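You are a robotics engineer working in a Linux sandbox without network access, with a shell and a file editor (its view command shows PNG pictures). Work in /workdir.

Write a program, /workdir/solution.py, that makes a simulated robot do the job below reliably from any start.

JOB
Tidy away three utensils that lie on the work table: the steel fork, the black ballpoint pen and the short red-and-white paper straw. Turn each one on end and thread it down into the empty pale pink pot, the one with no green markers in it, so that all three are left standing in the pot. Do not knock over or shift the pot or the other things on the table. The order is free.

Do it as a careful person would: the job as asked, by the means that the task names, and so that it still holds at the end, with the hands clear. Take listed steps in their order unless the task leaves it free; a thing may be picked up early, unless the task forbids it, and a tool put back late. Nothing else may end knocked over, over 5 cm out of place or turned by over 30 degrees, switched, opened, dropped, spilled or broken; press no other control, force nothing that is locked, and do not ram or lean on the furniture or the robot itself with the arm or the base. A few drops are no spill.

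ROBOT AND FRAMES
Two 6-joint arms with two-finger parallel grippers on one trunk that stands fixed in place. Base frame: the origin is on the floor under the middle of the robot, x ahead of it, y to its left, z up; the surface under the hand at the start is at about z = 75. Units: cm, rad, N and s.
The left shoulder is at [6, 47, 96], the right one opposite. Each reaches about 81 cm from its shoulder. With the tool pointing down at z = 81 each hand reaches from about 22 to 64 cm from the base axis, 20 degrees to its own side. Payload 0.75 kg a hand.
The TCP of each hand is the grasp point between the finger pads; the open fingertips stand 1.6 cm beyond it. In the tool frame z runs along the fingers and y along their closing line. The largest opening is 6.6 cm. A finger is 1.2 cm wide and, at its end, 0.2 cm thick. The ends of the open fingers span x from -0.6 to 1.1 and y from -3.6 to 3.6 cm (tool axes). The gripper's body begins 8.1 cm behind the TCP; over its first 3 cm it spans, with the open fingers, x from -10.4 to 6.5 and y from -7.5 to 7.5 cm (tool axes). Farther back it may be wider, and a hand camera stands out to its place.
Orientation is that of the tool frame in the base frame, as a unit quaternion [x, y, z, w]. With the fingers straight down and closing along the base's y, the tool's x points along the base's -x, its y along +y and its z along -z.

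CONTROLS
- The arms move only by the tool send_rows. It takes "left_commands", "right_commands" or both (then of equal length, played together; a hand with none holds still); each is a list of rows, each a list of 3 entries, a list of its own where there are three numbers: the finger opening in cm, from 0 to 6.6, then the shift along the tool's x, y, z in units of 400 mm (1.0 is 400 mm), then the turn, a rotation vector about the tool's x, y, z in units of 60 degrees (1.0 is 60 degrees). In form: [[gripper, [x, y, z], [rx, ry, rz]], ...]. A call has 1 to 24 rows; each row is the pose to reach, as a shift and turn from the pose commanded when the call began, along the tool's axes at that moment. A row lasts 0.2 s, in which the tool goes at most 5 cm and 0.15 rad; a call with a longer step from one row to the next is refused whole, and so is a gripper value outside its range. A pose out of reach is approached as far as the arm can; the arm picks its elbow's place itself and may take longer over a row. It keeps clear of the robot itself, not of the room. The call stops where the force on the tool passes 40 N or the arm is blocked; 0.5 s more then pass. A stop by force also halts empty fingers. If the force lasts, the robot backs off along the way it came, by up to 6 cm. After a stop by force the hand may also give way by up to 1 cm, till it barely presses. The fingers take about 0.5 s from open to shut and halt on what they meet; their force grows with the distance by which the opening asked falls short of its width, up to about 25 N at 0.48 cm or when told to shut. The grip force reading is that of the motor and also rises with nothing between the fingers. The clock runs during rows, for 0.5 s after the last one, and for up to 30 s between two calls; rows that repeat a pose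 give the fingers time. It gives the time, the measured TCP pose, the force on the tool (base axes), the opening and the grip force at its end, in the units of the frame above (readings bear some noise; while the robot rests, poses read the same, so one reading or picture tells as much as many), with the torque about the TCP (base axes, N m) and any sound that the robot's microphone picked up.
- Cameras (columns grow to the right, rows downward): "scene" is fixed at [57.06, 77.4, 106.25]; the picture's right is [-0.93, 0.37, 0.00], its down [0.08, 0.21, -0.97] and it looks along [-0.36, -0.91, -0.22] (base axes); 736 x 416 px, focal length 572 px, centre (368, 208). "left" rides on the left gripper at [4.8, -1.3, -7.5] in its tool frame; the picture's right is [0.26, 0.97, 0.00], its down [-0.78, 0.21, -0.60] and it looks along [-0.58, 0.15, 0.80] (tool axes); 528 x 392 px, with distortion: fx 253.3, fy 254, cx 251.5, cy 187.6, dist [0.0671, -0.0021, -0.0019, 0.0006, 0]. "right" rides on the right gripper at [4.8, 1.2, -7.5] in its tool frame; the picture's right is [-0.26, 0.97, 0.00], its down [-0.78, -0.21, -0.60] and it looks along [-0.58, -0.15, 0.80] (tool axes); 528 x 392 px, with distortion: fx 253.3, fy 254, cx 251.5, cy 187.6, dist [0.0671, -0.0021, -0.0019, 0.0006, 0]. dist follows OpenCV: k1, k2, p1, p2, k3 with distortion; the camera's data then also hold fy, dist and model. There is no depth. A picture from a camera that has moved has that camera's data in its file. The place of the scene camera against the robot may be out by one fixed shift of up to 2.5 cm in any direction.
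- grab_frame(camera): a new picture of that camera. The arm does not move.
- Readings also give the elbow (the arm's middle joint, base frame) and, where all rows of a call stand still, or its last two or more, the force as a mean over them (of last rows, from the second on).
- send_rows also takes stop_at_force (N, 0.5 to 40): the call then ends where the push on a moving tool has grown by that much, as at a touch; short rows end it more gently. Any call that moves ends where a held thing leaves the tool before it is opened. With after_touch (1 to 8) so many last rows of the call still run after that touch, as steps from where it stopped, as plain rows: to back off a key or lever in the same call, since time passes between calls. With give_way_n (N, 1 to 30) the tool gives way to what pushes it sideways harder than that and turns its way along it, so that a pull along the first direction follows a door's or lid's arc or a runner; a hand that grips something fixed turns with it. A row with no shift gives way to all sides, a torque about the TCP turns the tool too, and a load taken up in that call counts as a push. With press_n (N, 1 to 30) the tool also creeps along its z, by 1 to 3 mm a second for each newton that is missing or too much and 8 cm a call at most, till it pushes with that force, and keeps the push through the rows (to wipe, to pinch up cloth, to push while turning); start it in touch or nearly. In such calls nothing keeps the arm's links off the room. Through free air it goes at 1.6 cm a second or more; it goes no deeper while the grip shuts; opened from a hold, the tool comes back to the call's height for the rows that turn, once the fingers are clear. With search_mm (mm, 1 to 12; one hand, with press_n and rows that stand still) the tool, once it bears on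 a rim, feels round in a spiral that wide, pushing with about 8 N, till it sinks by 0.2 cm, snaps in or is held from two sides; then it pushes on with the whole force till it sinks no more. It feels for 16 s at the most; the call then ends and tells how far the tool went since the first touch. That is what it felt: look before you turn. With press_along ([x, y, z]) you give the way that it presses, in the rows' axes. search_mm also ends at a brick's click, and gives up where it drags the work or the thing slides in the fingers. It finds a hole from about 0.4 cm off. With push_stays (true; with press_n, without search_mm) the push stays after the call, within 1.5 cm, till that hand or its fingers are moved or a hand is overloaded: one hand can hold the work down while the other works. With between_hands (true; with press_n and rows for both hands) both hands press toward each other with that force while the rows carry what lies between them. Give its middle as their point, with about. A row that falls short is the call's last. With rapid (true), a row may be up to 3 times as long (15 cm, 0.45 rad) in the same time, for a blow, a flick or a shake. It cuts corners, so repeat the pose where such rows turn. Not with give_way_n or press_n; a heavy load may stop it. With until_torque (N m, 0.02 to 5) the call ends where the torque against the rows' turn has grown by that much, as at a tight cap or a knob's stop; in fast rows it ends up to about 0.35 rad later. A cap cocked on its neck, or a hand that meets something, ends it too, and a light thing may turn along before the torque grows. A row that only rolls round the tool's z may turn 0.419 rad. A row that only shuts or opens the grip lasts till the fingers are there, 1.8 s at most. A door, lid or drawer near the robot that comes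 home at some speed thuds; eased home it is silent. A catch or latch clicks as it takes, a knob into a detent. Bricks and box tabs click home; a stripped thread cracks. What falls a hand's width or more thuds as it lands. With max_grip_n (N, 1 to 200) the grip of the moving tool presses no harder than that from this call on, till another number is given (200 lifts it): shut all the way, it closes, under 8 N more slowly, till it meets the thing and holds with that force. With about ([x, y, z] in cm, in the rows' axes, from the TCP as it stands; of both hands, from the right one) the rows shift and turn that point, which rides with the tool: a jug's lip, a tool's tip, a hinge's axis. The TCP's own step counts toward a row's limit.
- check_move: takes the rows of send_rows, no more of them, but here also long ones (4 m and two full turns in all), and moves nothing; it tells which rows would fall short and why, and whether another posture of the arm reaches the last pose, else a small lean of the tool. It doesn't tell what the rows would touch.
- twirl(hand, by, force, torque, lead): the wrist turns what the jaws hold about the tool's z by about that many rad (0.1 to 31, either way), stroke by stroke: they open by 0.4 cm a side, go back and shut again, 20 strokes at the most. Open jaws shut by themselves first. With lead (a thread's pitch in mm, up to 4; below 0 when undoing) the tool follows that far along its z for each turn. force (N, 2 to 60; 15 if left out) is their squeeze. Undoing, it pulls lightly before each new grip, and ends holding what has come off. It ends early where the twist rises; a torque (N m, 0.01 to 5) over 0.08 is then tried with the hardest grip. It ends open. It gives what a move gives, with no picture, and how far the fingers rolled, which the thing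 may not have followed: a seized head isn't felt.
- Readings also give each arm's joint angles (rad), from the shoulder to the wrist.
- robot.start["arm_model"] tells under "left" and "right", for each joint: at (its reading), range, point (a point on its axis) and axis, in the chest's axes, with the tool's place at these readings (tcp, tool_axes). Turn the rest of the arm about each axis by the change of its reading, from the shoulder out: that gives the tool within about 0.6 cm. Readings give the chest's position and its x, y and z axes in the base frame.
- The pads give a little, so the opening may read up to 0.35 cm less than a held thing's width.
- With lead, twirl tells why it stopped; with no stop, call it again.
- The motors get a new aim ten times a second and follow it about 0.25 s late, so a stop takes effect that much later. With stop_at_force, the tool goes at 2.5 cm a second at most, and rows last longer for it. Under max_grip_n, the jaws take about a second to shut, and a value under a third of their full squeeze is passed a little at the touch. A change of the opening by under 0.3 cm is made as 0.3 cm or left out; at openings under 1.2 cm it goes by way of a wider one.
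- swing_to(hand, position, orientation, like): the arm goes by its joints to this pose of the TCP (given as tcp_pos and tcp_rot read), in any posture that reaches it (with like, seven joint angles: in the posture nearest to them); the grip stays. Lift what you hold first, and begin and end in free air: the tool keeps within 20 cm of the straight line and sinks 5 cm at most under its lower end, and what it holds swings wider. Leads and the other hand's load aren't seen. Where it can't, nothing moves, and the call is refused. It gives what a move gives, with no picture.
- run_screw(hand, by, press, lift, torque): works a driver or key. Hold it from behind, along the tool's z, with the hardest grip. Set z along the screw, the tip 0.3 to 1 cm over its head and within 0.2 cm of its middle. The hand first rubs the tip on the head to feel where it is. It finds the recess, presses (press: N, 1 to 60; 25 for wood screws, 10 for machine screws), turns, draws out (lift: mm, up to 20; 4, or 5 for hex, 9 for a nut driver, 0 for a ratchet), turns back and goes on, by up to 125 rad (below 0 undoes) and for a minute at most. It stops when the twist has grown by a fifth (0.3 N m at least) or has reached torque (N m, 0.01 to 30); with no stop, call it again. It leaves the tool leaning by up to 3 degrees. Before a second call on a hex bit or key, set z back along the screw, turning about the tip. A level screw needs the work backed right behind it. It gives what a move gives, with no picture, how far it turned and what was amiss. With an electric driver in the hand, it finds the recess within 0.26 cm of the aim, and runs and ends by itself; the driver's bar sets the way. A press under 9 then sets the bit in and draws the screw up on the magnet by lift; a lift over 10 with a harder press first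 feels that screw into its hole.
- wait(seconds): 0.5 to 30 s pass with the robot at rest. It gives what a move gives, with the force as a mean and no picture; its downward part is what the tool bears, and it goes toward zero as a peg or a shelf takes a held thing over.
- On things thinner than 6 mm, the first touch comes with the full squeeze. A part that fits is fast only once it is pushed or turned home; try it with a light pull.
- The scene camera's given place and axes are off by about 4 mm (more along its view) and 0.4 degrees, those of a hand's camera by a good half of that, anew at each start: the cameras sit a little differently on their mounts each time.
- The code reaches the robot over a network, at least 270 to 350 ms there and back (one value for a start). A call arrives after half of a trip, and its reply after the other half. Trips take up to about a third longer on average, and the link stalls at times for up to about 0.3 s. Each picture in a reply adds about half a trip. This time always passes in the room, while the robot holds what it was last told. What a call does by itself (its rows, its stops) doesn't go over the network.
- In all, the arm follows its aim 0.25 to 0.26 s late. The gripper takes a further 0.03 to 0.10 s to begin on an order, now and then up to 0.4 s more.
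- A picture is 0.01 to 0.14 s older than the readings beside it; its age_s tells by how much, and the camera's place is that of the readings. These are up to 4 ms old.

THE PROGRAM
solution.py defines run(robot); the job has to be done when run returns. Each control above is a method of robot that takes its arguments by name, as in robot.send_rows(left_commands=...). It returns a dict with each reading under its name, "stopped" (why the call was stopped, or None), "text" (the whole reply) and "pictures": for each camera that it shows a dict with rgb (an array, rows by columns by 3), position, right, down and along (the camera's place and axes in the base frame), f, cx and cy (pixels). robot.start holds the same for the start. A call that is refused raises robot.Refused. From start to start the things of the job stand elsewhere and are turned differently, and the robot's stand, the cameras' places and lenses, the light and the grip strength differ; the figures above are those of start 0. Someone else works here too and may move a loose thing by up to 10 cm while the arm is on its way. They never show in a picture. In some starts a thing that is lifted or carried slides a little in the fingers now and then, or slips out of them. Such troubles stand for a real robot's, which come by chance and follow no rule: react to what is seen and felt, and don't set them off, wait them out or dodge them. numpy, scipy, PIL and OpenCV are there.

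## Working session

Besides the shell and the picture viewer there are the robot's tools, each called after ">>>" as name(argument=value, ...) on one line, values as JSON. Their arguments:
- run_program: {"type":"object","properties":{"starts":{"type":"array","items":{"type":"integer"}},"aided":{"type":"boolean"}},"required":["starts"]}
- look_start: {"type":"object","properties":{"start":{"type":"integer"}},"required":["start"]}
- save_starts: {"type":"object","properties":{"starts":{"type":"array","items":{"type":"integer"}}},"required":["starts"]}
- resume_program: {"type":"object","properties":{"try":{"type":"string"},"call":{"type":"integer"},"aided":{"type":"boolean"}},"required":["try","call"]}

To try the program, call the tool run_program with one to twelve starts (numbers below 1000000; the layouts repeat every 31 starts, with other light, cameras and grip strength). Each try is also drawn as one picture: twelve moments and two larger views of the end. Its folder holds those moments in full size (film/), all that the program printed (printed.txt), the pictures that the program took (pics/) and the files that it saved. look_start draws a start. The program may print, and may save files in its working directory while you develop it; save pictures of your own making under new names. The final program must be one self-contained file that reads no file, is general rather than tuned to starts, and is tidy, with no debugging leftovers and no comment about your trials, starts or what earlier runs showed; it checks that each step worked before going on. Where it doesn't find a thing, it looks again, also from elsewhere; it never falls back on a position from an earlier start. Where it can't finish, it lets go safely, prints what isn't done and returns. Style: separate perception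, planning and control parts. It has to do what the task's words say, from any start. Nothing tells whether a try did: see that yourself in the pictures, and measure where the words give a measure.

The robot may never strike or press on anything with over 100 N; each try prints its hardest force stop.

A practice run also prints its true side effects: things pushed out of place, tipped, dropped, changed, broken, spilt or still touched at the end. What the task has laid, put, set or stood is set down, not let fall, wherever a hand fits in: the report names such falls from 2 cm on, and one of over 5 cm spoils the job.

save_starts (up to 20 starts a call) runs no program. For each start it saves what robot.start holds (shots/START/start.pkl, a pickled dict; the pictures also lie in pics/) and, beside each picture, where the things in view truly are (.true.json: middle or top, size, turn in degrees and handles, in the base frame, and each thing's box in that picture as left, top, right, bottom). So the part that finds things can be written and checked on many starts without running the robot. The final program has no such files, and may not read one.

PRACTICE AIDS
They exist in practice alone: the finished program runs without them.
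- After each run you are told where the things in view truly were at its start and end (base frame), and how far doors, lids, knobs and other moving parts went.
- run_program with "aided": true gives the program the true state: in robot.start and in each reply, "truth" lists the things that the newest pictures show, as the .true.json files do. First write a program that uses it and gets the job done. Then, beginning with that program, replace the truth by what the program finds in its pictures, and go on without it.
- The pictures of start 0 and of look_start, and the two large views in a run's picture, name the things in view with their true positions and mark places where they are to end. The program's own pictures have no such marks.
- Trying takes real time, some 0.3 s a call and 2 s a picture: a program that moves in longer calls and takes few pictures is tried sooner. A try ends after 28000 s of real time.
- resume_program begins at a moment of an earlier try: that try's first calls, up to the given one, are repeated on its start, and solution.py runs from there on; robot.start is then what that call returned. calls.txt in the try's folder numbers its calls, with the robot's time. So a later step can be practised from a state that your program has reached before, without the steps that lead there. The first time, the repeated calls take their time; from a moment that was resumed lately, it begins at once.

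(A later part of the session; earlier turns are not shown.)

>>> run_program(starts=[0,3], aided=true)

```text
start 0: the program ran to its end; ended at 255 s after 116 calls; force stops 0; side effects: none; picture: runs/008_start0/film.png
truly, at the start (base frame, cm): fork middle [45.1, -8.5, 75.8], turned 0.0 degrees; pot top [28.2, 10.5, 75.7], turned 129.0 degrees; ballpoint pen middle [26.6, 24.7, 75.4], turned 39.0 degrees; paper straw middle [54.4, 9.0, 75.6], turned 28.0 degrees; pen pot middle [28.2, 10.5, 79.4], turned 129.0 degrees; used glove middle [54.1, 24.8, 76.4]; scent menu middle [57.0, 24.7, 75.1], turned -88.0 degrees; record card middle [54.8, -3.6, 75.1], turned -88.0 degrees; metal sheet middle [58.3, 17.4, 75.0], turned -89.0 degrees; instruction card middle [58.5, 11.3, 75.2], turned -90.0 degrees; scent menu middle [59.0, 12.0, 75.1], turned -91.0 degrees; ink pad middle [51.0, 52.5, 75.8], turned -90.0 degrees; jigger middle [67.3, -5.2, 79.3], turned -90.0 degrees; mixing glass middle [74.1, 24.6, 83.2], turned -90.0 degrees; scent strip middle [68.2, 9.1, 75.2], turned 95.0 degrees; spray button middle [67.5, -29.4, 85.4], slid to -0.0 (shut 0.0, open 0.4)
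truly, at the end (base frame, cm): fork middle [30.6, 11.5, 82.9], turned -167.0 degrees; pot top [28.2, 10.5, 75.7], turned 129.0 degrees; ballpoint pen middle [29.9, 9.6, 82.4], turned 6.0 degrees; paper straw middle [29.7, 10.4, 80.6], turned -172.0 degrees
truly, parts that move: spray button slides from 0 (shut) to 4 (open) mm: -0 at the start, -0 to -0 on the way, -0 at the end; dial turns from 0 (shut) to 355 (open) degrees: 0 at the start, 0 to 0 on the way, 0 at the end

start 3: the program ran to its end; ended at 282 s after 132 calls; force stops 0; side effects: none; picture: runs/008_start3/film.png
truly, at the start (base frame, cm): fork middle [45.1, -3.5, 75.8], turned 0.0 degrees; pot top [37.9, 4.2, 75.7], turned 90.0 degrees; ballpoint pen middle [30.1, 43.4, 75.4], turned 7.0 degrees; paper straw middle [54.0, 15.9, 75.6], turned -150.0 degrees; pen pot middle [37.9, 4.2, 79.4], turned 90.0 degrees; used glove middle [54.1, 29.8, 76.4]; scent menu middle [57.0, 29.7, 75.1], turned -88.0 degrees; ink pad middle [51.0, 57.5, 75.8], turned -90.0 degrees; metal sheet middle [58.3, 22.4, 75.0], turned -89.0 degrees; record card middle [54.8, 1.4, 75.1], turned -88.0 degrees; instruction card middle [58.5, 16.3, 75.2], turned -90.0 degrees; scent menu middle [59.0, 17.0, 75.1], turned -91.0 degrees; rubber stamp middle [44.5, 68.5, 78.9], turned -90.0 degrees
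truly, at the end (base frame, cm): fork middle [40.4, 4.7, 82.9], turned -178.0 degrees; pot top [37.9, 4.2, 75.7], turned 90.0 degrees; ballpoint pen middle [39.3, 2.8, 82.5], turned -8.0 degrees; paper straw middle [38.6, 3.7, 80.3], turned -1.0 degrees; rubber stamp middle [44.5, 68.5, 78.9], turned -90.0 degrees; ink pad middle [51.0, 57.5, 75.8], turned -90.0 degrees; metal sheet middle [57.9, -58.8, 75.1], turned -93.0 degrees
truly, parts that move: dial turns from 0 (shut) to 355 (open) degrees: 0 at the start, 0 to 0 on the way, 0 at the end; spray button slides from 0 (shut) to 4 (open) mm: -0 at the start, -0 to -0 on the way, -0 at the end
```

```bash
cd /workdir; cat runs/008_start0/notes.txt runs/008_start3/notes.txt runs/008_*/printed.txt
```

```text
 39   grasp straw left lean 40 cost 1.3 
 41   above miss [-0.02 -0.03 -0.25]
 44   trimmed [-0.04  0.29  0.  ]
 47   settled [ 0.06 -0.17  0.06]
 49    closed gap 0.68 true-pred(tool) [-0.   -0.19  0.14] tilt 0 pred -0 yaw 16.0 pred 17 foot z 75.2 pred 75.7
 51    lifted gap 0.68 true-pred(tool) [-0.02 -0.15  0.18] tilt 0 pred 0 yaw 17.0 pred 18 foot z 78.0 pred 78.5
 55    standoff gap 0.68 true-pred(tool) [-0.09  0.35  0.16] tilt 65 pred 65 yaw 180.0 pred -179 foot z 86.0 pred 86.4
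 55   insert turn -0 lean 40 cost 0.4
 56   mouth miss [-0.18 -0.36 -0.14]
 58    mouth gap 0.68 true-pred(tool) [-0.13  0.39  0.17] tilt 80 pred 80 yaw 176.0 pred 178 foot z 84.2 pred 84.5
 59   in miss [ 0.04  0.08 -0.05]
 60    in gap 0.68 true-pred(tool) [-0.17  0.43  0.16] tilt 80 pred 80 yaw 177.0 pred 180 foot z 75.9 pred 76.2
 64   standing ([29.6, 10.2, 80.5], 180.0, 66, [75.7, 85.4])
 66   grasp pen left lean 40 cost 1.4 
 68   above miss [ 0.33 -0.11  0.08]
 71   trimmed [ 0.03  0.08 -0.01]
 74   settled [ 0.25 -0.15  0.23]
 76    closed gap 0.7 true-pred(tool) [0.19 0.07 0.12] tilt 4 pred 0 yaw 37.0 pred -141 foot z 75.0 pred 75.6
 78    lifted gap 0.7 true-pred(tool) [0.19 0.17 0.13] tilt 3 pred 1 yaw 38.0 pred -141 foot z 78.1 pred 78.7
 81    standoff gap 0.68 true-pred(tool) [ 0.23  0.22 -0.05] tilt 65 pred 65 yaw -16.0 pred 165 foot z 87.5 pred 87.5
 81   insert turn -15 lean 40 cost 1.1
 82   mouth miss [-0.01 -0.13  0.11]
 83    mouth gap 0.68 true-pred(tool) [ 0.23  0.31 -0.05] tilt 80 pred 80 yaw -16.0 pred 166 foot z 85.0 pred 84.9
 84   in miss [-0.06 -0.25  0.09]
 85    in gap 0.68 true-pred(tool) [ 0.27  0.34 -0.07] tilt 80 pred 80 yaw -15.0 pred 167 foot z 76.4 pred 76.2
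 89   standing ([29.6, 9.7, 82.3], -22.0, 59, [75.6, 88.9])
 93   grasp fork right lean 30 cost 5.7 
 95   above miss [0.   0.11 0.01]
 96   trimmed [ 0.06  0.17 -0.03]
 98   settled [-0.07  0.   -0.13]
100    closed gap 1.3 true-pred(tool) [ 0.02 -0.1  -0.09] tilt 0 pred 5 yaw 0.0 pred 0 foot z 75.0 pred 75.0
102    lifted gap 1.27 true-pred(tool) [ 0.   -0.19 -0.03] tilt 0 pred 5 yaw 0.0 pred 0 foot z 78.2 pred 78.2
106    standoff gap 1.27 true-pred(tool) [-0.22  0.06 -0.09] tilt 54 pred 59 yaw -166.0 pred -165 foot z 91.1 pred 91.1
106   insert turn 15 lean 45 cost 5.6
107   mouth miss [-0.09  0.08 -0.2 ]
108    mouth gap 1.27 true-pred(tool) [-0.12  0.09 -0.15] tilt 75 pred 80 yaw -168.0 pred -165 foot z 84.6 pred 84.5
109   in miss [-0.22  0.   -0.34]
110    in gap 1.25 true-pred(tool) [-0.12  0.02 -0.2 ] tilt 75 pred 80 yaw -168.0 pred -165 foot z 75.7 pred 75.7
114   standing ([30.6, 11.5, 82.9], -167.0, 47, [75.7, 90.1])
 38   grasp straw left lean 25 cost 3.5 
 40   above miss [-0.08 -0.08 -0.12]
 41   trimmed [-0.14  0.02 -0.13]
 44   settled [ 0.12 -0.12 -0.14]
 46    closed gap 0.68 true-pred(tool) [-0.35  0.81 -0.14] tilt 2 pred -0 yaw -149.0 pred 30 foot z 75.3 pred 75.5
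 48    lifted gap 0.68 true-pred(tool) [-0.39  0.83 -0.1 ] tilt 2 pred 0 yaw -149.0 pred 30 foot z 78.6 pred 78.8
 52    standoff gap 0.68 true-pred(tool) [-0.65 -0.17 -0.18] tilt 50 pred 50 yaw 1.0 pred -179 foot z 86.0 pred 86.4
 52   insert turn -0 lean 49 cost 2.1
 53   mouth miss [-0.08 -0.04 -0.19]
 54    mouth gap 0.68 true-pred(tool) [-0.57 -0.29 -0.22] tilt 73 pred 74 yaw 1.0 pred -180 foot z 84.2 pred 84.6
 55   in miss [-0.05 -0.19 -0.05]
 56    in gap 0.68 true-pred(tool) [-0.53 -0.2  -0.25] tilt 73 pred 74 yaw 1.0 pred -179 foot z 75.8 pred 76.1
 60   standing ([38.7, 4.4, 80.3], 2.0, 61, [75.7, 85.0])
 62   grasp pen left lean 35 cost 4.3 
 64   above miss [ 0.19 -0.11 -0.07]
 67   trimmed [0.1  0.02 0.05]
 70   settled [-0.19 -0.02  0.02]
 72    closed gap 0.78 true-pred(tool) [-0.03 -0.41  0.11] tilt 19 pred -1 yaw 19.0 pred -163 foot z 74.9 pred 75.6
 74    lifted gap 0.74 true-pred(tool) [-0.05 -0.47  0.07] tilt 18 pred 0 yaw 18.0 pred -163 foot z 77.9 pred 78.6
 77    standoff gap 0.74 true-pred(tool) [ 0.14 -0.22 -0.48] tilt 62 pred 60 yaw 1.0 pred 180 foot z 87.1 pred 87.0
 77   insert turn -0 lean 45 cost 1.9
 78   mouth miss [-0.07  0.03 -0.14]
 79    mouth gap 0.74 true-pred(tool) [ 0.26 -0.31 -0.52] tilt 81 pred 80 yaw 2.0 pred 180 foot z 85.1 pred 84.6
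 80   in miss [-0.   -0.14  0.05]
 81    in gap 0.74 true-pred(tool) [ 0.29 -0.33 -0.53] tilt 81 pred 80 yaw 2.0 pred -178 foot z 76.6 pred 76.2
 85   standing ([39.5, 3.9, 82.3], 1.0, 62, [75.6, 88.9])
 89   grasp fork right lean 10 cost 21.3 shift
 91   above miss [-0.12 -0.11 -0.34]
 94   trimmed [-0.05 -0.04 -0.32]
 96   settled [-0.16 -0.03 -0.15]
 98    closed gap 1.15 true-pred(tool) [0.18 0.29 0.58] tilt 0 pred 9 yaw 1.0 pred -0 foot z 75.0 pred 75.0
100    lifted gap 1.15 true-pred(tool) [0.26 0.25 0.62] tilt 0 pred 9 yaw 1.0 pred -0 foot z 77.9 pred 77.8
108   grasp fork right lean 30 cost 4.8 
110   above miss [-0.04  0.27  0.04]
112   trimmed [0.07 0.02 0.03]
114   settled [-0.01 -0.08 -0.14]
116    closed gap 1.3 true-pred(tool) [0.04 0.36 0.04] tilt 0 pred 5 yaw 1.0 pred 1 foot z 75.0 pred 75.0
118    lifted gap 1.3 true-pred(tool) [-0.01  0.41  0.03] tilt 0 pred 5 yaw 0.0 pred 1 foot z 77.9 pred 77.9
122    standoff gap 1.27 true-pred(tool) [-0.33 -0.4   0.04] tilt 54 pred 60 yaw 179.0 pred -179 foot z 90.6 pred 90.7
122   insert turn -0 lean 45 cost 4.8
123   mouth miss [-0.16  0.02 -0.24]
124    mouth gap 1.27 true-pred(tool) [-0.27 -0.43 -0.08] tilt 75 pred 80 yaw 176.0 pred -180 foot z 84.4 pred 84.6
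125   in miss [-0.2   0.07 -0.15]
126    in gap 1.27 true-pred(tool) [-0.26 -0.45 -0.13] tilt 75 pred 80 yaw 174.0 pred 179 foot z 75.9 pred 76.0
130   standing ([40.4, 4.7, 82.9], -178.0, 47, [75.7, 90.1])
```

View /workdir/runs/008_start3/film.png

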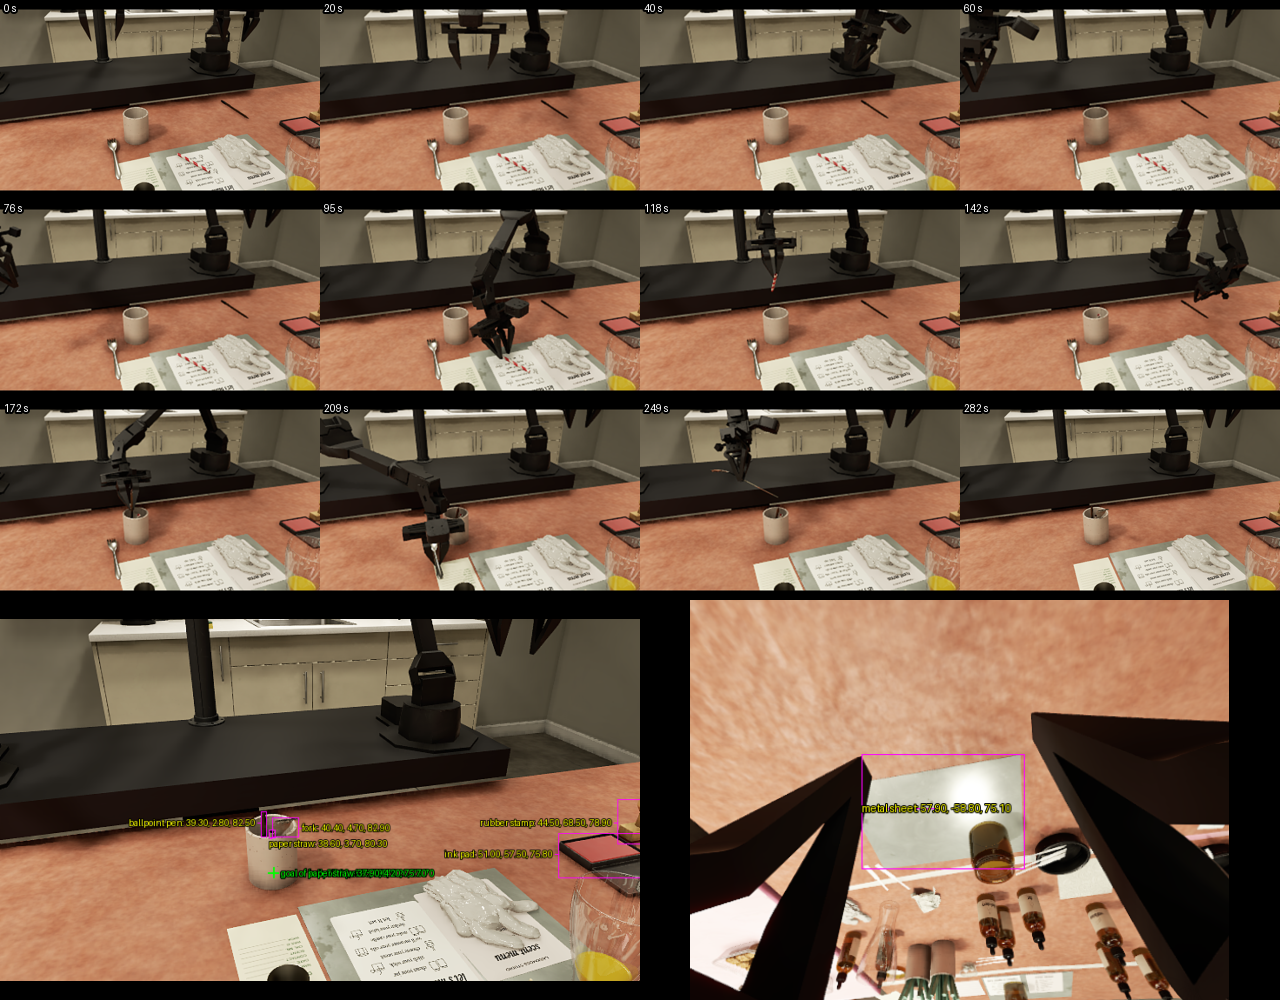

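>>> run_program(starts=[32,35,36,37,38,41,47,48,51,56,57,61], aided=true)

```text
start 32: the program ran to its end; ended at 276 s after 119 calls; force stops 0; side effects: none; picture: runs/009_start32/film.png
truly, at the start (base frame, cm): fork middle [45.1, -3.5, 75.8], turned 0.0 degrees; pot top [34.0, 10.4, 75.7], turned 180.0 degrees; ballpoint pen middle [30.9, 38.4, 75.4], turned -63.0 degrees; paper straw middle [58.0, 12.3, 75.6], turned 174.0 degrees; metal sheet middle [57.9, -58.8, 75.1], turned -93.0 degrees; candle jar middle [63.9, -50.1, 79.8], turned -20.0 degrees; pen pot middle [34.0, 10.4, 79.4], turned 180.0 degrees; used glove middle [54.1, 29.8, 76.4]; scent menu middle [57.0, 29.7, 75.1], turned -88.0 degrees; metal sheet middle [58.3, 22.4, 75.0], turned -89.0 degrees; instruction card middle [58.5, 16.3, 75.2], turned -90.0 degrees; scent menu middle [59.0, 17.0, 75.1], turned -91.0 degrees; scent strip middle [68.3, -39.9, 78.3], turned -120.0 degrees; scent strip middle [73.0, -74.9, 75.0], turned 21.0 degrees; scent strip middle [72.4, -79.0, 75.0], turned 8.0 degrees; scent strip middle [71.2, -40.3, 77.9], turned -100.0 degrees
truly, at the end (base frame, cm): fork middle [36.0, 10.6, 83.5], turned -152.0 degrees; pot top [34.0, 10.4, 75.7], turned 180.0 degrees; ballpoint pen middle [35.7, 10.7, 82.3], turned -12.0 degrees; paper straw middle [35.3, 9.8, 80.5], turned -16.0 degrees; ink pad middle [51.0, 57.5, 75.8], turned -90.0 degrees; metal sheet middle [57.9, -58.8, 75.1], turned -93.0 degrees; used glove middle [54.1, 29.7, 76.4]; candle jar middle [63.9, -50.1, 79.8], turned -20.0 degrees
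truly, parts that move: dial turns from 0 (shut) to 355 (open) degrees: 0 at the start, 0 to 0 on the way, 0 at the end; spray button slides from 0 (shut) to 4 (open) mm: -0 at the start, -0 to -0 on the way, -0 at the end

start 35: the program ran to its end; ended at 283 s after 129 calls; force stops 0; side effects: strip was pushed out of place; picture: runs/009_start35/film.png
truly, at the start (base frame, cm): fork middle [45.1, -8.5, 75.8], turned 0.0 degrees; pot top [28.4, 0.6, 75.7], turned 109.0 degrees; ballpoint pen middle [35.6, 34.3, 75.4], turned 178.0 degrees; paper straw middle [60.4, 12.4, 75.6], turned 64.0 degrees; pen pot middle [28.4, 0.6, 79.4], turned 109.0 degrees; used glove middle [54.1, 24.8, 76.4]; scent menu middle [57.0, 24.7, 75.1], turned -88.0 degrees; metal sheet middle [58.3, 17.4, 75.0], turned -89.0 degrees; ink pad middle [51.0, 52.5, 75.8], turned -90.0 degrees; instruction card middle [58.5, 11.3, 75.2], turned -90.0 degrees; scent menu middle [59.0, 12.0, 75.1], turned -91.0 degrees; record card middle [54.8, -3.6, 75.1], turned -88.0 degrees; mixing glass middle [74.1, 24.6, 83.2], turned -90.0 degrees; rubber stamp middle [44.5, 63.5, 78.9], turned -90.0 degrees
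truly, at the end (base frame, cm): fork middle [30.8, 2.1, 83.1], turned -166.0 degrees; pot top [28.4, 0.6, 75.7], turned 109.0 degrees; ballpoint pen middle [30.0, -0.1, 82.3], turned 179.0 degrees; paper straw middle [29.6, 0.8, 80.4], turned 3.0 degrees
truly, parts that move: dial turns from 0 (shut) to 355 (open) degrees: 0 at the start, 0 to 0 on the way, 0 at the end; spray button slides from 0 (shut) to 4 (open) mm: -0 at the start, -0 to -0 on the way, -0 at the end
fork: the right arm was stopped: stopped in row 5 (right hand): the held thing left the tool; the commanded pose is now the measured one

start 36: the program ran to its end; ended at 256 s after 115 calls; force stops 0; side effects: none; picture: runs/009_start36/film.png
truly, at the start (base frame, cm): fork middle [45.1, -3.5, 75.8], turned 0.0 degrees; pot top [37.9, 14.2, 75.7], turned 70.0 degrees; ballpoint pen middle [35.0, 41.1, 75.4], turned 9.0 degrees; paper straw middle [55.9, 16.1, 75.6], turned -165.0 degrees; pen pot middle [37.9, 14.2, 79.4], turned 70.0 degrees; used glove middle [54.1, 29.8, 76.4]; record card middle [54.8, 1.4, 75.1], turned -88.0 degrees; scent menu middle [57.0, 29.7, 75.1], turned -88.0 degrees; ink pad middle [51.0, 57.5, 75.8], turned -90.0 degrees; metal sheet middle [58.3, 22.4, 75.0], turned -89.0 degrees; rubber stamp middle [44.5, 68.5, 78.9], turned -90.0 degrees; instruction card middle [58.5, 16.3, 75.2], turned -90.0 degrees; scent menu middle [59.0, 17.0, 75.1], turned -91.0 degrees; jigger middle [67.3, -0.2, 79.3], turned -90.0 degrees; mixing glass middle [74.1, 29.6, 83.2], turned -90.0 degrees; gift card middle [56.0, 69.5, 75.0], turned -86.0 degrees
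truly, at the end (base frame, cm): fork middle [40.5, 14.5, 83.0], turned -164.0 degrees; pot top [37.9, 14.2, 75.7], turned 70.0 degrees; ballpoint pen middle [39.0, 15.8, 82.4], turned -157.0 degrees; paper straw middle [38.6, 15.0, 80.4], turned 13.0 degrees; ink pad middle [51.0, 57.5, 75.8], turned -90.0 degrees; rubber stamp middle [44.5, 68.5, 78.9], turned -90.0 degrees; dial middle [47.0, 77.5, 79.8], turned to 0.0 degrees (shut 0.0, open 355.0); metal sheet middle [57.9, -58.8, 75.1], turned -93.0 degrees; used glove middle [54.3, 29.6, 76.4]; kitchen timer middle [47.0, 77.5, 76.7], turned -90.0 degrees; candle jar middle [63.9, -50.1, 79.8], turned -20.0 degrees
truly, parts that move: dial turns from 0 (shut) to 355 (open) degrees: 0 at the start, 0 to 0 on the way, 0 at the end; spray button slides from 0 (shut) to 4 (open) mm: -0 at the start, -0 to -0 on the way, -0 at the end

start 37: the program ran to its end; ended at 254 s after 116 calls; force stops 0; side effects: none; picture: runs/009_start37/film.png
truly, at the start (base frame, cm): fork middle [45.1, -18.5, 75.8], turned 0.0 degrees; pot top [24.7, -3.8, 75.7], turned -131.0 degrees; ballpoint pen middle [26.8, 10.2, 75.4], turned 145.0 degrees; paper straw middle [53.1, -0.9, 75.6], turned -46.0 degrees; pen pot middle [24.7, -3.8, 79.4], turned -131.0 degrees; used glove middle [54.1, 14.8, 76.4]; record card middle [54.8, -13.6, 75.1], turned -88.0 degrees; scent menu middle [57.0, 14.7, 75.1], turned -88.0 degrees; metal sheet middle [58.3, 7.4, 75.0], turned -89.0 degrees; instruction card middle [58.5, 1.3, 75.2], turned -90.0 degrees; scent menu middle [59.0, 2.0, 75.1], turned -91.0 degrees; spray button middle [67.5, -39.4, 85.4], slid to -0.0 (shut 0.0, open 0.4); jigger middle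 [67.3, -15.3, 79.3], turned -90.0 degrees; spray head middle [67.5, -39.4, 80.1], turned -50.0 degrees; spray bottle middle [67.5, -39.4, 79.0], turned -50.0 degrees; wipe sachet middle [70.9, -23.3, 75.1], turned 172.0 degrees
truly, at the end (base frame, cm): fork middle [27.2, -3.1, 82.9], turned -172.0 degrees; pot top [24.7, -3.8, 75.7], turned -131.0 degrees; ballpoint pen middle [26.5, -5.0, 83.0], turned 166.0 degrees; paper straw middle [25.8, -5.1, 80.3], turned -148.0 degrees
truly, parts that move: spray button slides from 0 (shut) to 4 (open) mm: -0 at the start, -0 to -0 on the way, -0 at the end; dial turns from 0 (shut) to 355 (open) degrees: 0 at the start, 0 to 0 on the way, 0 at the end; kitchen scale tare button slides from 0 (shut) to 2 (open) mm: -0 at the start, -0 to -0 on the way, -0 at the end

start 38: the program ran to its end; ended at 263 s after 113 calls; force stops 0; side effects: none; picture: runs/009_start38/film.png
truly, at the start (base frame, cm): fork middle [45.1, -3.5, 75.8], turned 0.0 degrees; pot top [35.6, 18.8, 75.7], turned -18.0 degrees; ballpoint pen middle [22.7, 29.8, 75.4], turned -125.0 degrees; paper straw middle [63.3, 14.9, 75.6], turned 124.0 degrees; ink pad middle [51.0, 57.5, 75.8], turned -90.0 degrees; used glove middle [54.1, 29.8, 76.4]; pen pot middle [35.6, 18.8, 79.4], turned -18.0 degrees; record card middle [54.8, 1.4, 75.1], turned -88.0 degrees; scent menu middle [57.0, 29.7, 75.1], turned -88.0 degrees; rubber stamp middle [44.5, 68.5, 78.9], turned -90.0 degrees; metal sheet middle [58.3, 22.4, 75.0], turned -89.0 degrees; jigger middle [67.3, -0.3, 79.3], turned -90.0 degrees; instruction card middle [58.5, 16.3, 75.2], turned -90.0 degrees; scent menu middle [59.0, 17.0, 75.1], turned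 -91.0 degrees; gift card middle [56.0, 69.5, 75.0], turned -86.0 degrees; spray button middle [67.5, -24.4, 85.4], slid to -0.0 (shut 0.0, open 0.4)
truly, at the end (base frame, cm): fork middle [37.0, 17.1, 82.9], turned 112.0 degrees; pot top [36.2, 19.5, 75.7], turned -18.0 degrees; ballpoint pen middle [34.8, 20.8, 82.4], turned -10.0 degrees; paper straw middle [37.7, 19.1, 80.6], turned -15.0 degrees; rubber stamp middle [44.5, 68.5, 78.9], turned -90.0 degrees; ink pad middle [51.0, 57.5, 75.8], turned -90.0 degrees; pen pot middle [36.2, 19.5, 79.4], turned -18.0 degrees; dial middle [47.0, 77.5, 79.8], turned to 0.0 degrees (shut 0.0, open 355.0); metal sheet middle [57.9, -58.8, 75.1], turned -93.0 degrees; kitchen timer middle [47.0, 77.5, 76.7], turned -90.0 degrees; used glove middle [54.1, 29.9, 76.4]
truly, parts that move: spray button slides from 0 (shut) to 4 (open) mm: -0 at the start, -0 to -0 on the way, -0 at the end; dial turns from 0 (shut) to 355 (open) degrees: 0 at the start, 0 to 0 on the way, 0 at the end

start 41: the program ran to its end; ended at 291 s after 133 calls; force stops 0; side effects: none; picture: runs/009_start41/film.png
truly, at the start (base frame, cm): fork middle [25.9, -37.9, 75.8], turned -45.0 degrees; pot top [22.8, -23.3, 75.7], turned -6.0 degrees; ballpoint pen middle [39.2, 5.1, 75.4], turned 17.0 degrees; paper straw middle [50.9, -35.2, 75.6], turned -107.0 degrees; pen pot middle [22.8, -23.3, 79.4], turned -6.0 degrees; jigger middle [43.9, -51.3, 79.3], turned -135.0 degrees; record card middle [36.2, -41.3, 75.1], turned -133.0 degrees; spray button middle [26.9, -68.5, 85.4], slid to -0.0 (shut 0.0, open 0.4); spray head middle [26.9, -68.5, 80.1], turned -95.0 degrees; wipe sachet middle [40.7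, -59.5, 75.1], turned 127.0 degrees; crumpled tissue middle [48.6, -56.1, 76.3]; spray bottle middle [26.9, -68.5, 79.0], turned -95.0 degrees; instruction card middle [49.3, -33.3, 75.2], turned -135.0 degrees; scent strip middle [54.7, -41.8, 75.2], turned 50.0 degrees; scent menu middle [50.2, -33.3, 75.1], turned -136.0 degrees; scent strip middle [47.4, -66.2, 77.0], turned 158.0 degrees
truly, at the end (base frame, cm): fork middle [25.3, -22.8, 82.9], turned -177.0 degrees; pot top [22.8, -23.3, 75.7], turned -6.0 degrees; ballpoint pen middle [24.3, -24.8, 82.5], turned 173.0 degrees; paper straw middle [23.4, -23.9, 80.3], turned -6.0 degrees; spray button middle [26.9, -68.5, 85.4], slid to -0.0 (shut 0.0, open 0.4); spray head middle [26.9, -68.5, 80.1], turned -95.0 degrees; jigger middle [43.9, -51.3, 79.3], turned -135.0 degrees; spray bottle middle [26.9, -68.5, 79.0], turned -95.0 degrees; record card middle [36.7, -40.8, 75.0], turned -133.0 degrees; wipe sachet middle [40.7, -59.5, 75.1], turned 127.0 degrees; crumpled tissue middle [48.6, -56.1, 76.3]; pen pot middle [22.8, -23.3, 79.4], turned -6.0 degrees; scent strip middle [47.4, -66.2, 77.0], turned 158.0 degrees; scent strip middle [46.8, -69.3, 78.1], turned -166.0 degrees; dish with the vanilla bean strip middle [50.0, -66.0, 76.5], turned -135.0 degrees; instruction card middle [49.3, -33.3, 75.2], turned -136.0 degrees
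truly, parts that move: spray button slides from 0 (shut) to 4 (open) mm: -0 at the start, -0 to -0 on the way, -0 at the end

start 47: the program ran to its end; ended at 281 s after 132 calls; force stops 0; side effects: none; picture: runs/009_start47/film.png
truly, at the start (base frame, cm): fork middle [50.1, -8.5, 75.8], turned 0.0 degrees; pot top [42.5, 2.7, 75.7], turned -28.0 degrees; ballpoint pen middle [34.3, 32.1, 75.4], turned -65.0 degrees; paper straw middle [65.0, 11.4, 75.6], turned -22.0 degrees; pen pot middle [42.5, 2.7, 79.4], turned -28.0 degrees; record card middle [59.8, -3.6, 75.1], turned -88.0 degrees; jigger middle [72.3, -5.3, 79.3], turned -90.0 degrees; instruction card middle [63.5, 11.3, 75.2], turned -90.0 degrees; spray button middle [72.5, -29.4, 85.4], slid to -0.0 (shut 0.0, open 0.4); scent menu middle [64.0, 12.0, 75.1], turned -91.0 degrees; spray head middle [72.5, -29.4, 80.1], turned -50.0 degrees; spray bottle middle [72.5, -29.4, 79.0], turned -50.0 degrees; wipe sachet middle [75.9, -13.3, 75.1], turned 172.0 degrees; metal sheet middle [63.3, 17.4, 75.0], turned -89.0 degrees; used glove middle [59.1, 24.8, 76.4]; scent strip middle [73.2, 9.1, 75.2], turned 95.0 degrees
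truly, at the end (base frame, cm): fork middle [45.0, 3.1, 82.9], turned -165.0 degrees; pot top [42.5, 2.7, 75.7], turned -27.0 degrees; ballpoint pen middle [43.7, 4.3, 82.5], turned -164.0 degrees; paper straw middle [43.3, 3.6, 80.4], turned -169.0 degrees; rubber stamp middle [49.5, 63.5, 78.9], turned -90.0 degrees; ink pad middle [56.0, 52.5, 75.8], turned -90.0 degrees; dial middle [52.0, 72.5, 79.8], turned to 0.0 degrees (shut 0.0, open 355.0); kitchen timer middle [52.0, 72.5, 76.7], turned -90.0 degrees
truly, parts that move: spray button slides from 0 (shut) to 4 (open) mm: -0 at the start, -0 to -0 on the way, -0 at the end; dial turns from 0 (shut) to 355 (open) degrees: 0 at the start, 0 to 0 on the way, 0 at the end

start 48: the program ran to its end; ended at 370 s after 171 calls; force stops 0; side effects: none; picture: runs/009_start48/film.png
truly, at the start (base frame, cm): fork middle [25.9, -37.9, 75.8], turned -45.0 degrees; pot top [35.5, -20.9, 75.7], turned -166.0 degrees; ballpoint pen middle [33.9, -3.5, 75.4], turned -107.0 degrees; paper straw middle [44.4, -33.8, 75.6], turned -32.0 degrees; pen pot middle [35.5, -20.9, 79.4], turned -166.0 degrees; record card middle [36.2, -41.3, 75.1], turned -133.0 degrees; jigger middle [43.9, -51.3, 79.3], turned -135.0 degrees; instruction card middle [49.3, -33.3, 75.2], turned -135.0 degrees; scent menu middle [50.2, -33.3, 75.1], turned -136.0 degrees; metal sheet middle [53.5, -29.0, 75.0], turned -134.0 degrees; scent strip middle [54.7, -41.8, 75.2], turned 50.0 degrees; wipe sachet middle [40.7, -59.5, 75.1], turned 127.0 degrees; crumpled tissue middle [48.6, -56.1, 76.3]; spray button middle [26.9, -68.5, 85.4], slid to -0.0 (shut 0.0, open 0.4); used glove middle [55.8, -20.7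, 76.4]; spray head middle [26.9, -68.5, 80.1], turned -95.0 degrees
truly, at the end (base frame, cm): fork middle [38.0, -21.1, 82.9], turned -179.0 degrees; pot top [35.5, -20.9, 75.7], turned -166.0 degrees; ballpoint pen middle [36.9, -19.6, 82.5], turned 7.0 degrees; paper straw middle [36.4, -20.3, 80.4], turned 2.0 degrees; spray button middle [26.9, -68.5, 85.4], slid to -0.0 (shut 0.0, open 0.4); spray head middle [26.9, -68.5, 80.1], turned -95.0 degrees; jigger middle [43.9, -51.3, 79.3], turned -135.0 degrees; spray bottle middle [26.9, -68.5, 79.0], turned -95.0 degrees; record card middle [38.7, -39.2, 75.1], turned -132.0 degrees; wipe sachet middle [40.7, -59.5, 75.1], turned 127.0 degrees; crumpled tissue middle [48.6, -56.1, 76.3]; scent strip middle [47.4, -66.2, 77.0], turned 158.0 degrees; scent strip middle [46.8, -69.3, 78.1], turned -166.0 degrees; pen pot middle [35.5, -20.9, 79.4], turned -166.0 degrees; dish with the vanilla bean strip middle [50.0, -66.0, 76.5], turned -135.0 degrees; scent strip middle [54.6, -42.0, 75.2], turned 50.0 degrees
truly, parts that move: spray button slides from 0 (shut) to 4 (open) mm: -0 at the start, -0 to -0 on the way, -0 at the end
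fork: the right arm was stopped: stopped in row 6 (right hand): the held thing left the tool; the commanded pose is now the measured one
fork: the right arm was stopped: stopped in row 5 (right hand): the held thing left the tool; the commanded pose is now the measured one
fork: the right arm was stopped: stopped in row 5 (right hand): the held thing left the tool; the commanded pose is now the measured one

start 51: the program ran to its end; ended at 300 s after 145 calls; force stops 0; side effects: strip was pushed out of place; glove front was pushed out of place; picture: runs/009_start51/film.png
truly, at the start (base frame, cm): fork middle [50.1, -3.5, 75.8], turned 0.0 degrees; pot top [44.6, 11.9, 75.7], turned -7.0 degrees; ballpoint pen middle [27.8, 27.7, 75.4], turned 172.0 degrees; paper straw middle [59.9, 14.6, 75.6], turned 170.0 degrees; pen pot middle [44.6, 11.9, 79.4], turned -7.0 degrees; used glove middle [59.1, 29.8, 76.4]; scent menu middle [62.0, 29.7, 75.1], turned -88.0 degrees; ink pad middle [56.0, 57.5, 75.8], turned -90.0 degrees; record card middle [59.8, 1.4, 75.1], turned -88.0 degrees; metal sheet middle [63.3, 22.4, 75.0], turned -89.0 degrees; scent menu middle [64.0, 17.0, 75.1], turned -91.0 degrees; instruction card middle [63.5, 16.3, 75.2], turned -90.0 degrees; rubber stamp middle [49.5, 68.5, 78.9], turned -90.0 degrees; mixing glass middle [79.1, 29.6, 83.2], turned -90.0 degrees; jigger middle [72.3, -0.3, 79.3], turned -90.0 degrees
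truly, at the end (base frame, cm): fork middle [46.9, 10.8, 82.9], turned 164.0 degrees; pot top [44.6, 11.9, 75.7], turned -7.0 degrees; ballpoint pen middle [46.3, 12.9, 82.4], turned 173.0 degrees; paper straw middle [46.1, 11.6, 80.6], turned 178.0 degrees
truly, parts that move: spray button slides from 0 (shut) to 4 (open) mm: -0 at the start, -0 to -0 on the way, -0 at the end
straw: the fingers came down on something

start 56: the program ran to its end; ended at 253 s after 112 calls; force stops 0; side effects: none; picture: runs/009_start56/film.png
truly, at the start (base frame, cm): fork middle [45.1, -13.5, 75.8], turned 0.0 degrees; pot top [33.4, -2.3, 75.7], turned 28.0 degrees; ballpoint pen middle [28.4, 26.9, 75.4], turned 9.0 degrees; paper straw middle [57.6, 5.1, 75.6], turned -134.0 degrees; pen pot middle [33.4, -2.3, 79.4], turned 28.0 degrees; used glove middle [54.1, 19.8, 76.4]; scent menu middle [57.0, 19.7, 75.1], turned -88.0 degrees; record card middle [54.8, -8.6, 75.1], turned -88.0 degrees; metal sheet middle [58.3, 12.4, 75.0], turned -89.0 degrees; ink pad middle [51.0, 47.5, 75.8], turned -90.0 degrees; instruction card middle [58.5, 6.3, 75.2], turned -90.0 degrees; scent menu middle [59.0, 7.0, 75.1], turned -91.0 degrees; jigger middle [67.3, -10.3, 79.3], turned -90.0 degrees; mixing glass middle [74.1, 19.6, 83.2], turned -90.0 degrees; rubber stamp middle [44.5, 58.5, 78.9], turned -90.0 degrees; spray button middle [67.5, -34.4, 85.4], slid to -0.0 (shut 0.0, open 0.4)
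truly, at the end (base frame, cm): fork middle [35.8, -1.3, 82.9], turned -165.0 degrees; pot top [33.4, -2.3, 75.7], turned 28.0 degrees; ballpoint pen middle [35.2, -3.4, 82.5], turned 8.0 degrees; paper straw middle [34.7, -3.1, 80.4], turned 35.0 degrees
truly, parts that move: spray button slides from 0 (shut) to 4 (open) mm: -0 at the start, -0 to -0 on the way, -0 at the end; dial turns from 0 (shut) to 355 (open) degrees: 0 at the start, 0 to 0 on the way, 0 at the end

start 57: the program ran to its end; ended at 245 s after 109 calls; force stops 0; side effects: none; picture: runs/009_start57/film.png
truly, at the start (base frame, cm): fork middle [45.1, -8.5, 75.8], turned 0.0 degrees; pot top [22.7, 15.2, 75.7], turned -75.0 degrees; ballpoint pen middle [37.8, 28.1, 75.4], turned -171.0 degrees; paper straw middle [58.6, 13.4, 75.6], turned 17.0 degrees; record card middle [54.8, -3.6, 75.1], turned -88.0 degrees; used glove middle [54.1, 24.8, 76.4]; pen pot middle [22.7, 15.2, 79.4], turned -75.0 degrees; ink pad middle [51.0, 52.5, 75.8], turned -90.0 degrees; scent menu middle [57.0, 24.7, 75.1], turned -88.0 degrees; rubber stamp middle [44.5, 63.5, 78.9], turned -90.0 degrees; instruction card middle [58.5, 11.3, 75.2], turned -90.0 degrees; metal sheet middle [58.3, 17.4, 75.0], turned -89.0 degrees; jigger middle [67.3, -5.3, 79.3], turned -90.0 degrees; scent menu middle [59.0, 12.0, 75.1], turned -91.0 degrees; mixing glass middle [74.1, 24.6, 83.2], turned -90.0 degrees; gift card middle [56.0, 64.5, 75.0], turned -86.0 degrees
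truly, at the end (base frame, cm): fork middle [23.5, 17.6, 83.0], turned -124.0 degrees; pot top [22.7, 15.2, 75.7], turned -75.0 degrees; ballpoint pen middle [24.3, 16.3, 82.4], turned -175.0 degrees; paper straw middle [24.3, 15.1, 80.6], turned 180.0 degrees; rubber stamp middle [44.5, 63.5, 78.9], turned -90.0 degrees; ink pad middle [51.0, 52.5, 75.8], turned -90.0 degrees; dial middle [47.0, 72.5, 79.8], turned to 0.0 degrees (shut 0.0, open 355.0); kitchen timer middle [47.0, 72.5, 76.7], turned -90.0 degrees; gift card middle [56.0, 64.5, 75.0], turned -86.0 degrees
truly, parts that move: dial turns from 0 (shut) to 355 (open) degrees: 0 at the start, 0 to 0 on the way, 0 at the end; spray button slides from 0 (shut) to 4 (open) mm: -0 at the start, -0 to -0 on the way, -0 at the end

start 61: the program ran to its end; ended at 257 s after 112 calls; force stops 0; side effects: none; picture: runs/009_start61/film.png
truly, at the start (base frame, cm): fork middle [33.0, -30.8, 75.8], turned -45.0 degrees; pot top [37.3, -3.3, 75.7], turned -19.0 degrees; ballpoint pen middle [47.6, 8.9, 75.4], turned 178.0 degrees; paper straw middle [57.1, -29.1, 75.6], turned -137.0 degrees; pen pot middle [37.3, -3.3, 79.4], turned -19.0 degrees; jigger middle [50.9, -44.2, 79.3], turned -135.0 degrees; record card middle [43.3, -34.2, 75.1], turned -133.0 degrees; spray button middle [34.0, -61.4, 85.4], slid to -0.0 (shut 0.0, open 0.4); crumpled tissue middle [55.7, -49.0, 76.3]; instruction card middle [56.4, -26.3, 75.2], turned -135.0 degrees; wipe sachet middle [47.8, -52.5, 75.1], turned 127.0 degrees; spray head middle [34.0, -61.4, 80.1], turned -95.0 degrees; scent menu middle [57.3, -26.2, 75.1], turned -136.0 degrees; scent strip middle [61.7, -34.7, 75.2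], turned 50.0 degrees; wick middle [70.1, -38.9, 81.8], turned -135.0 degrees; scent strip middle [64.3, -38.5, 75.0], turned 53.0 degrees
truly, at the end (base frame, cm): fork middle [39.8, -3.9, 83.0], turned -179.0 degrees; pot top [37.3, -3.3, 75.7], turned -19.0 degrees; ballpoint pen middle [38.9, -2.5, 82.3], turned 4.0 degrees; paper straw middle [38.3, -1.9, 80.6], turned 12.0 degrees; spray button middle [34.0, -61.4, 85.4], slid to -0.0 (shut 0.0, open 0.4); spray head middle [34.0, -61.4, 80.1], turned -95.0 degrees; spray bottle middle [34.0, -61.4, 79.0], turned -95.0 degrees; jigger middle [50.9, -44.2, 79.3], turned -135.0 degrees; wipe sachet middle [47.8, -52.5, 75.1], turned 127.0 degrees; scent strip middle [23.6, -73.0, 78.3], turned -165.0 degrees; record card middle [43.3, -34.2, 75.1], turned -133.0 degrees; dish with the black cherry strip middle [28.8, -72.7, 76.5], turned -135.0 degrees; scent strip middle [25.4, -75.2, 77.9], turned -145.0 degrees; scent strip middle [26.2, -76.4, 78.0], turned -142.0 degrees; crumpled tissue middle [55.7, -49.0, 76.3]; scent strip middle [29.1, -75.3, 75.5], turned -157.0 degrees
truly, parts that move: spray button slides from 0 (shut) to 4 (open) mm: -0 at the start, -0 to -0 on the way, -0 at the end
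```

```bash
cd /workdir; for s in 35 48; do echo == $s; awk '/grasp fork/{p=1} p' runs/009_start$s/notes.txt | grep -v -e 'above miss' -e trimmed -e 'mouth miss' -e 'in miss' | cut -c1-150; done; echo == 51; head -32 runs/009_start51/notes.txt | cut -c1-150;  echo == 38; awk '/grasp pen/{p=1} p' runs/009_start38/notes.txt | cut -c1-150
```

```text
== 35
 88   grasp fork right lean 30 cost 4.3 
 93   settled [-0.02 -0.01 -0.19]
 95    closed gap 1.29 true-pred(tool) [-0.01  0.34 -0.09] tilt 1 pred 5 yaw -2.0 pred -0 foot z 75.0 pred 74.9
 97    lifted gap 1.29 true-pred(tool) [ 0.    0.32 -0.05] tilt 1 pred 5 yaw -2.0 pred -0 foot z 78.0 pred 78.0
 98 send_rows STOPPED stopped in row 5 (right hand): the held thing left the tool; the commanded pose is now the measured one
101   grasp fork right lean 30 cost 6.2 
110   settled [0.13 0.39 0.1 ]
112    closed gap 1.22 true-pred(tool) [0.13 0.37 0.11] tilt 0 pred 4 yaw 5.0 pred 6 foot z 75.0 pred 75.3
114    lifted gap 1.18 true-pred(tool) [0.16 0.35 0.21] tilt 2 pred 4 yaw 6.0 pred 6 foot z 78.4 pred 79.3
118    standoff gap 1.03 true-pred(tool) [-0.17 -0.2  -0.08] tilt 55 pred 61 yaw -165.0 pred -167 foot z 92.2 pred 92.3
118   insert turn 15 lean 45 cost 4.4
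121    mouth gap 1.03 true-pred(tool) [-0.06 -0.26 -0.14] tilt 75 pred 80 yaw -162.0 pred -166 foot z 84.8 pred 84.8
123    in gap 1.03 true-pred(tool) [-0.07 -0.3  -0.19] tilt 75 pred 81 yaw -166.0 pred -172 foot z 77.3 pred 77.2
127   standing ([30.8, 2.1, 83.1], -166.0, 50, [75.6, 90.6])
== 48
 82   grasp fork right lean 20 cost 11.3 shift
 87   settled [-0.19 -0.1  -0.12]
 89    closed gap 0.86 true-pred(tool) [ 0.04 -0.09  0.23] tilt 0 pred 7 yaw -45.0 pred -45 foot z 75.0 pred 75.0
 91    lifted gap 0.86 true-pred(tool) [-0.02 -0.17  0.25] tilt 1 pred 6 yaw -45.0 pred -45 foot z 78.0 pred 78.1
101   grasp fork right lean 35 cost 2.8 
107   settled [ 0.08  0.13 -0.13]
109    closed gap 1.13 true-pred(tool) [0.09 0.2  0.06] tilt 0 pred 5 yaw -45.0 pred -45 foot z 75.0 pred 75.0
110 send_rows STOPPED stopped in row 6 (right hand): the held thing left the tool; the commanded pose is now the measured one
113   grasp fork right lean 35 cost 2.8 
122   settled [ 0.71  0.56 -0.03]
124    closed gap 1.05 true-pred(tool) [ 0.25  0.22 -0.11] tilt 1 pred 5 yaw -48.0 pred -48 foot z 75.0 pred 75.1
125 send_rows STOPPED stopped in row 5 (right hand): the held thing left the tool; the commanded pose is now the measured one
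128   grasp fork right lean 30 cost 3.0 
136   settled [ 0.59  0.36 -0.05]
138    closed gap 1.09 true-pred(tool) [0.05 0.22 0.02] tilt 1 pred 5 yaw -54.0 pred -52 foot z 75.0 pred 75.1
139 send_rows STOPPED stopped in row 5 (right hand): the held thing left the tool; the commanded pose is now the measured one
142   grasp fork right lean 25 cost 3.7 
152   settled [0.92 0.57 0.  ]
154    closed gap 1.01 true-pred(tool) [-0.    0.23  0.06] tilt 0 pred 4 yaw -53.0 pred -53 foot z 75.0 pred 75.1
156    lifted gap 1.01 true-pred(tool) [-0.03  0.3   0.13] tilt 1 pred 4 yaw -53.0 pred -53 foot z 78.6 pred 78.8
160    standoff gap 1.01 true-pred(tool) [ 0.23 -0.2   0.18] tilt 50 pred 55 yaw 178.0 pred 179 foot z 91.5 pred 91.6
160   insert turn -0 lean 50 cost 3.5
163    mouth gap 0.9 true-pred(tool) [ 0.32 -0.01  0.05] tilt 71 pred 80 yaw -178.0 pred -179 foot z 85.0 pred 84.7
165    in gap 0.9 true-pred(tool) [0.32 0.06 0.05] tilt 71 pred 81 yaw 178.0 pred 177 foot z 77.0 pred 76.7
169   standing ([38.0, -21.1, 82.9], -179.0, 47, [75.7, 90.1])
== 51
 38   grasp straw left lean 20 cost 11.2 shift
 40   above miss [0.12 0.05 0.05]
 41   trimmed [0.04 0.05 0.08]
 44   settled [ 0.17 -0.32 -0.05]
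 46    closed gap 0.67 true-pred(tool) [-0.06 -0.44 -0.03] tilt 1 pred 0 yaw 160.0 pred 160 foot z 75.2 pred 75.5
 48    lifted gap 0.67 true-pred(tool) [-0.06 -0.4   0.  ] tilt 2 pred 0 yaw 160.0 pred 160 foot z 78.5 pred 78.8
 58   grasp straw left lean 40 cost 0.6 
 60   above miss [-0.06  0.    0.11]
 61   trimmed [-0.08  0.09  0.15]
 67   grasp straw left lean 40 cost 0.7 
 69   above miss [-0.07  0.17 -0.07]
 71   trimmed [ 0.18 -0.05 -0.02]
 74   settled [ 0.14 -0.21  0.25]
 76    closed gap 0.7 true-pred(tool) [-0.04 -0.13 -0.02] tilt 46 pred -1 yaw -95.0 pred -94 foot z 75.0 pred 75.6
 78    lifted gap 0.7 true-pred(tool) [-0.04 -0.09  0.09] tilt 46 pred -0 yaw -95.0 pred -94 foot z 77.8 pred 78.4
 81    standoff gap 0.7 true-pred(tool) [ 0.11  0.05 -0.25] tilt 74 pred 65 yaw -180.0 pred -179 foot z 86.2 pred 86.2
 81   insert turn -0 lean 40 cost 0.7
 82   mouth miss [ 0.   -0.41  0.16]
 85    mouth gap 0.7 true-pred(tool) [ 0.18  0.11 -0.19] tilt 84 pred 80 yaw 180.0 pred 179 foot z 84.9 pred 84.7
 86   in miss [ 0.11 -0.06  0.13]
 87    in gap 0.7 true-pred(tool) [ 0.14  0.15 -0.26] tilt 84 pred 80 yaw -178.0 pred -178 foot z 76.5 pred 76.3
 91   standing ([46.1, 11.6, 80.6], 178.0, 74, [75.6, 85.5])
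 93   grasp pen left lean 35 cost 1.7 
 95   above miss [ 0.29 -0.28 -0.04]
 98   trimmed [-0.    0.07 -0.02]
101   settled [ 0.35 -0.32  0.03]
103    closed gap 0.67 true-pred(tool) [-0.06 -0.   -0.05] tilt 1 pred 0 yaw 172.0 pred 172 foot z 75.0 pred 75.4
105    lifted gap 0.67 true-pred(tool) [-0.05 -0.05 -0.03] tilt 1 pred 0 yaw 172.0 pred 172 foot z 77.9 pred 78.3
107    standoff gap 0.67 true-pred(tool) [-0.05  0.   -0.16] tilt 60 pred 60 yaw -180.0 pred 180 foot z 87.6 pred 87.7
107   insert turn -0 lean 45 cost 1.0
108   mouth miss [ 0.02 -0.15  0.07]
109    mouth gap 0.67 true-pred(tool) [ 0.04  0.11 -0.16] tilt 80 pred 80 yaw -176.0 pred -178 foot z 85.0 pred 84.9
== 38
 61   grasp pen left lean 40 cost 2.7 
 63   above miss [ 0.03  0.08 -0.16]
 64   trimmed [ 0.08  0.06 -0.25]
 66   settled [ 0.37 -0.07 -0.14]
 68    closed gap 0.72 true-pred(tool) [-0.15 -0.67 -0.14] tilt 16 pred 0 yaw -135.0 pred -135 foot z 75.0 pred 75.3
 70    lifted gap 0.65 true-pred(tool) [ 0.08 -0.73  0.15] tilt 10 pred 1 yaw -134.0 pred -135 foot z 76.3 pred 78.2
 73    standoff gap 0.65 true-pred(tool) [ 0.3  -0.26 -0.24] tilt 82 pred 65 yaw -179.0 pred -180 foot z 87.1 pred 87.5
 73   insert turn -0 lean 40 cost 1.2
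 74   mouth miss [-0.13 -0.03 -0.  ]
 75    mouth gap 0.65 true-pred(tool) [ 0.42 -0.31 -0.17] tilt 97 pred 80 yaw -2.0 pred -179 foot z 85.1 pred 84.9
 76 POT MOVED [35.6, 18.8, 79.4] [36.2, 19.5, 79.4]
 76   in miss [-0.03 -0.21  0.07]
 77    in gap 0.65 true-pred(tool) [ 0.64 -0.19 -0.15] tilt 103 pred 80 yaw -2.0 pred -178 foot z 76.7 pred 76.2
 81   standing ([34.6, 20.3, 82.3], -4.0, 124, [75.6, 89.0])
 84   grasp fork left lean 40 cost 4.7 
 86   above miss [ 0.04  0.03 -0.11]
 87   trimmed [-0.03  0.12 -0.45]
 90   settled [-0.08 -0.31 -0.22]
 92    closed gap 1.37 true-pred(tool) [-0.01  0.3  -0.17] tilt 0 pred 5 yaw -1.0 pred -0 foot z 75.0 pred 74.9
 94    lifted gap 1.37 true-pred(tool) [-0.01  0.28 -0.07] tilt 0 pred 5 yaw -1.0 pred -0 foot z 77.9 pred 77.7
 98    standoff gap 1.37 true-pred(tool) [-0.44 -0.16 -0.11] tilt 64 pred 70 yaw 164.0 pred 166 foot z 91.2 pred 91.4
 98   insert turn -60 lean 29 cost 6.1
105   mouth miss [-0.04 -0.13  0.02]
106    mouth gap 1.29 true-pred(tool) [-0.42  0.27 -0.14] tilt 68 pred 74 yaw 118.0 pred 121 foot z 84.7 pred 84.8
107   in miss [ 0.18 -0.07  0.04]
108    in gap 1.29 true-pred(tool) [-0.43  0.41 -0.06] tilt 68 pred 74 yaw 117.0 pred 119 foot z 76.1 pred 76.2
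112   standing ([37.0, 17.1, 82.9], 112.0, 47, [75.7, 90.1])
```

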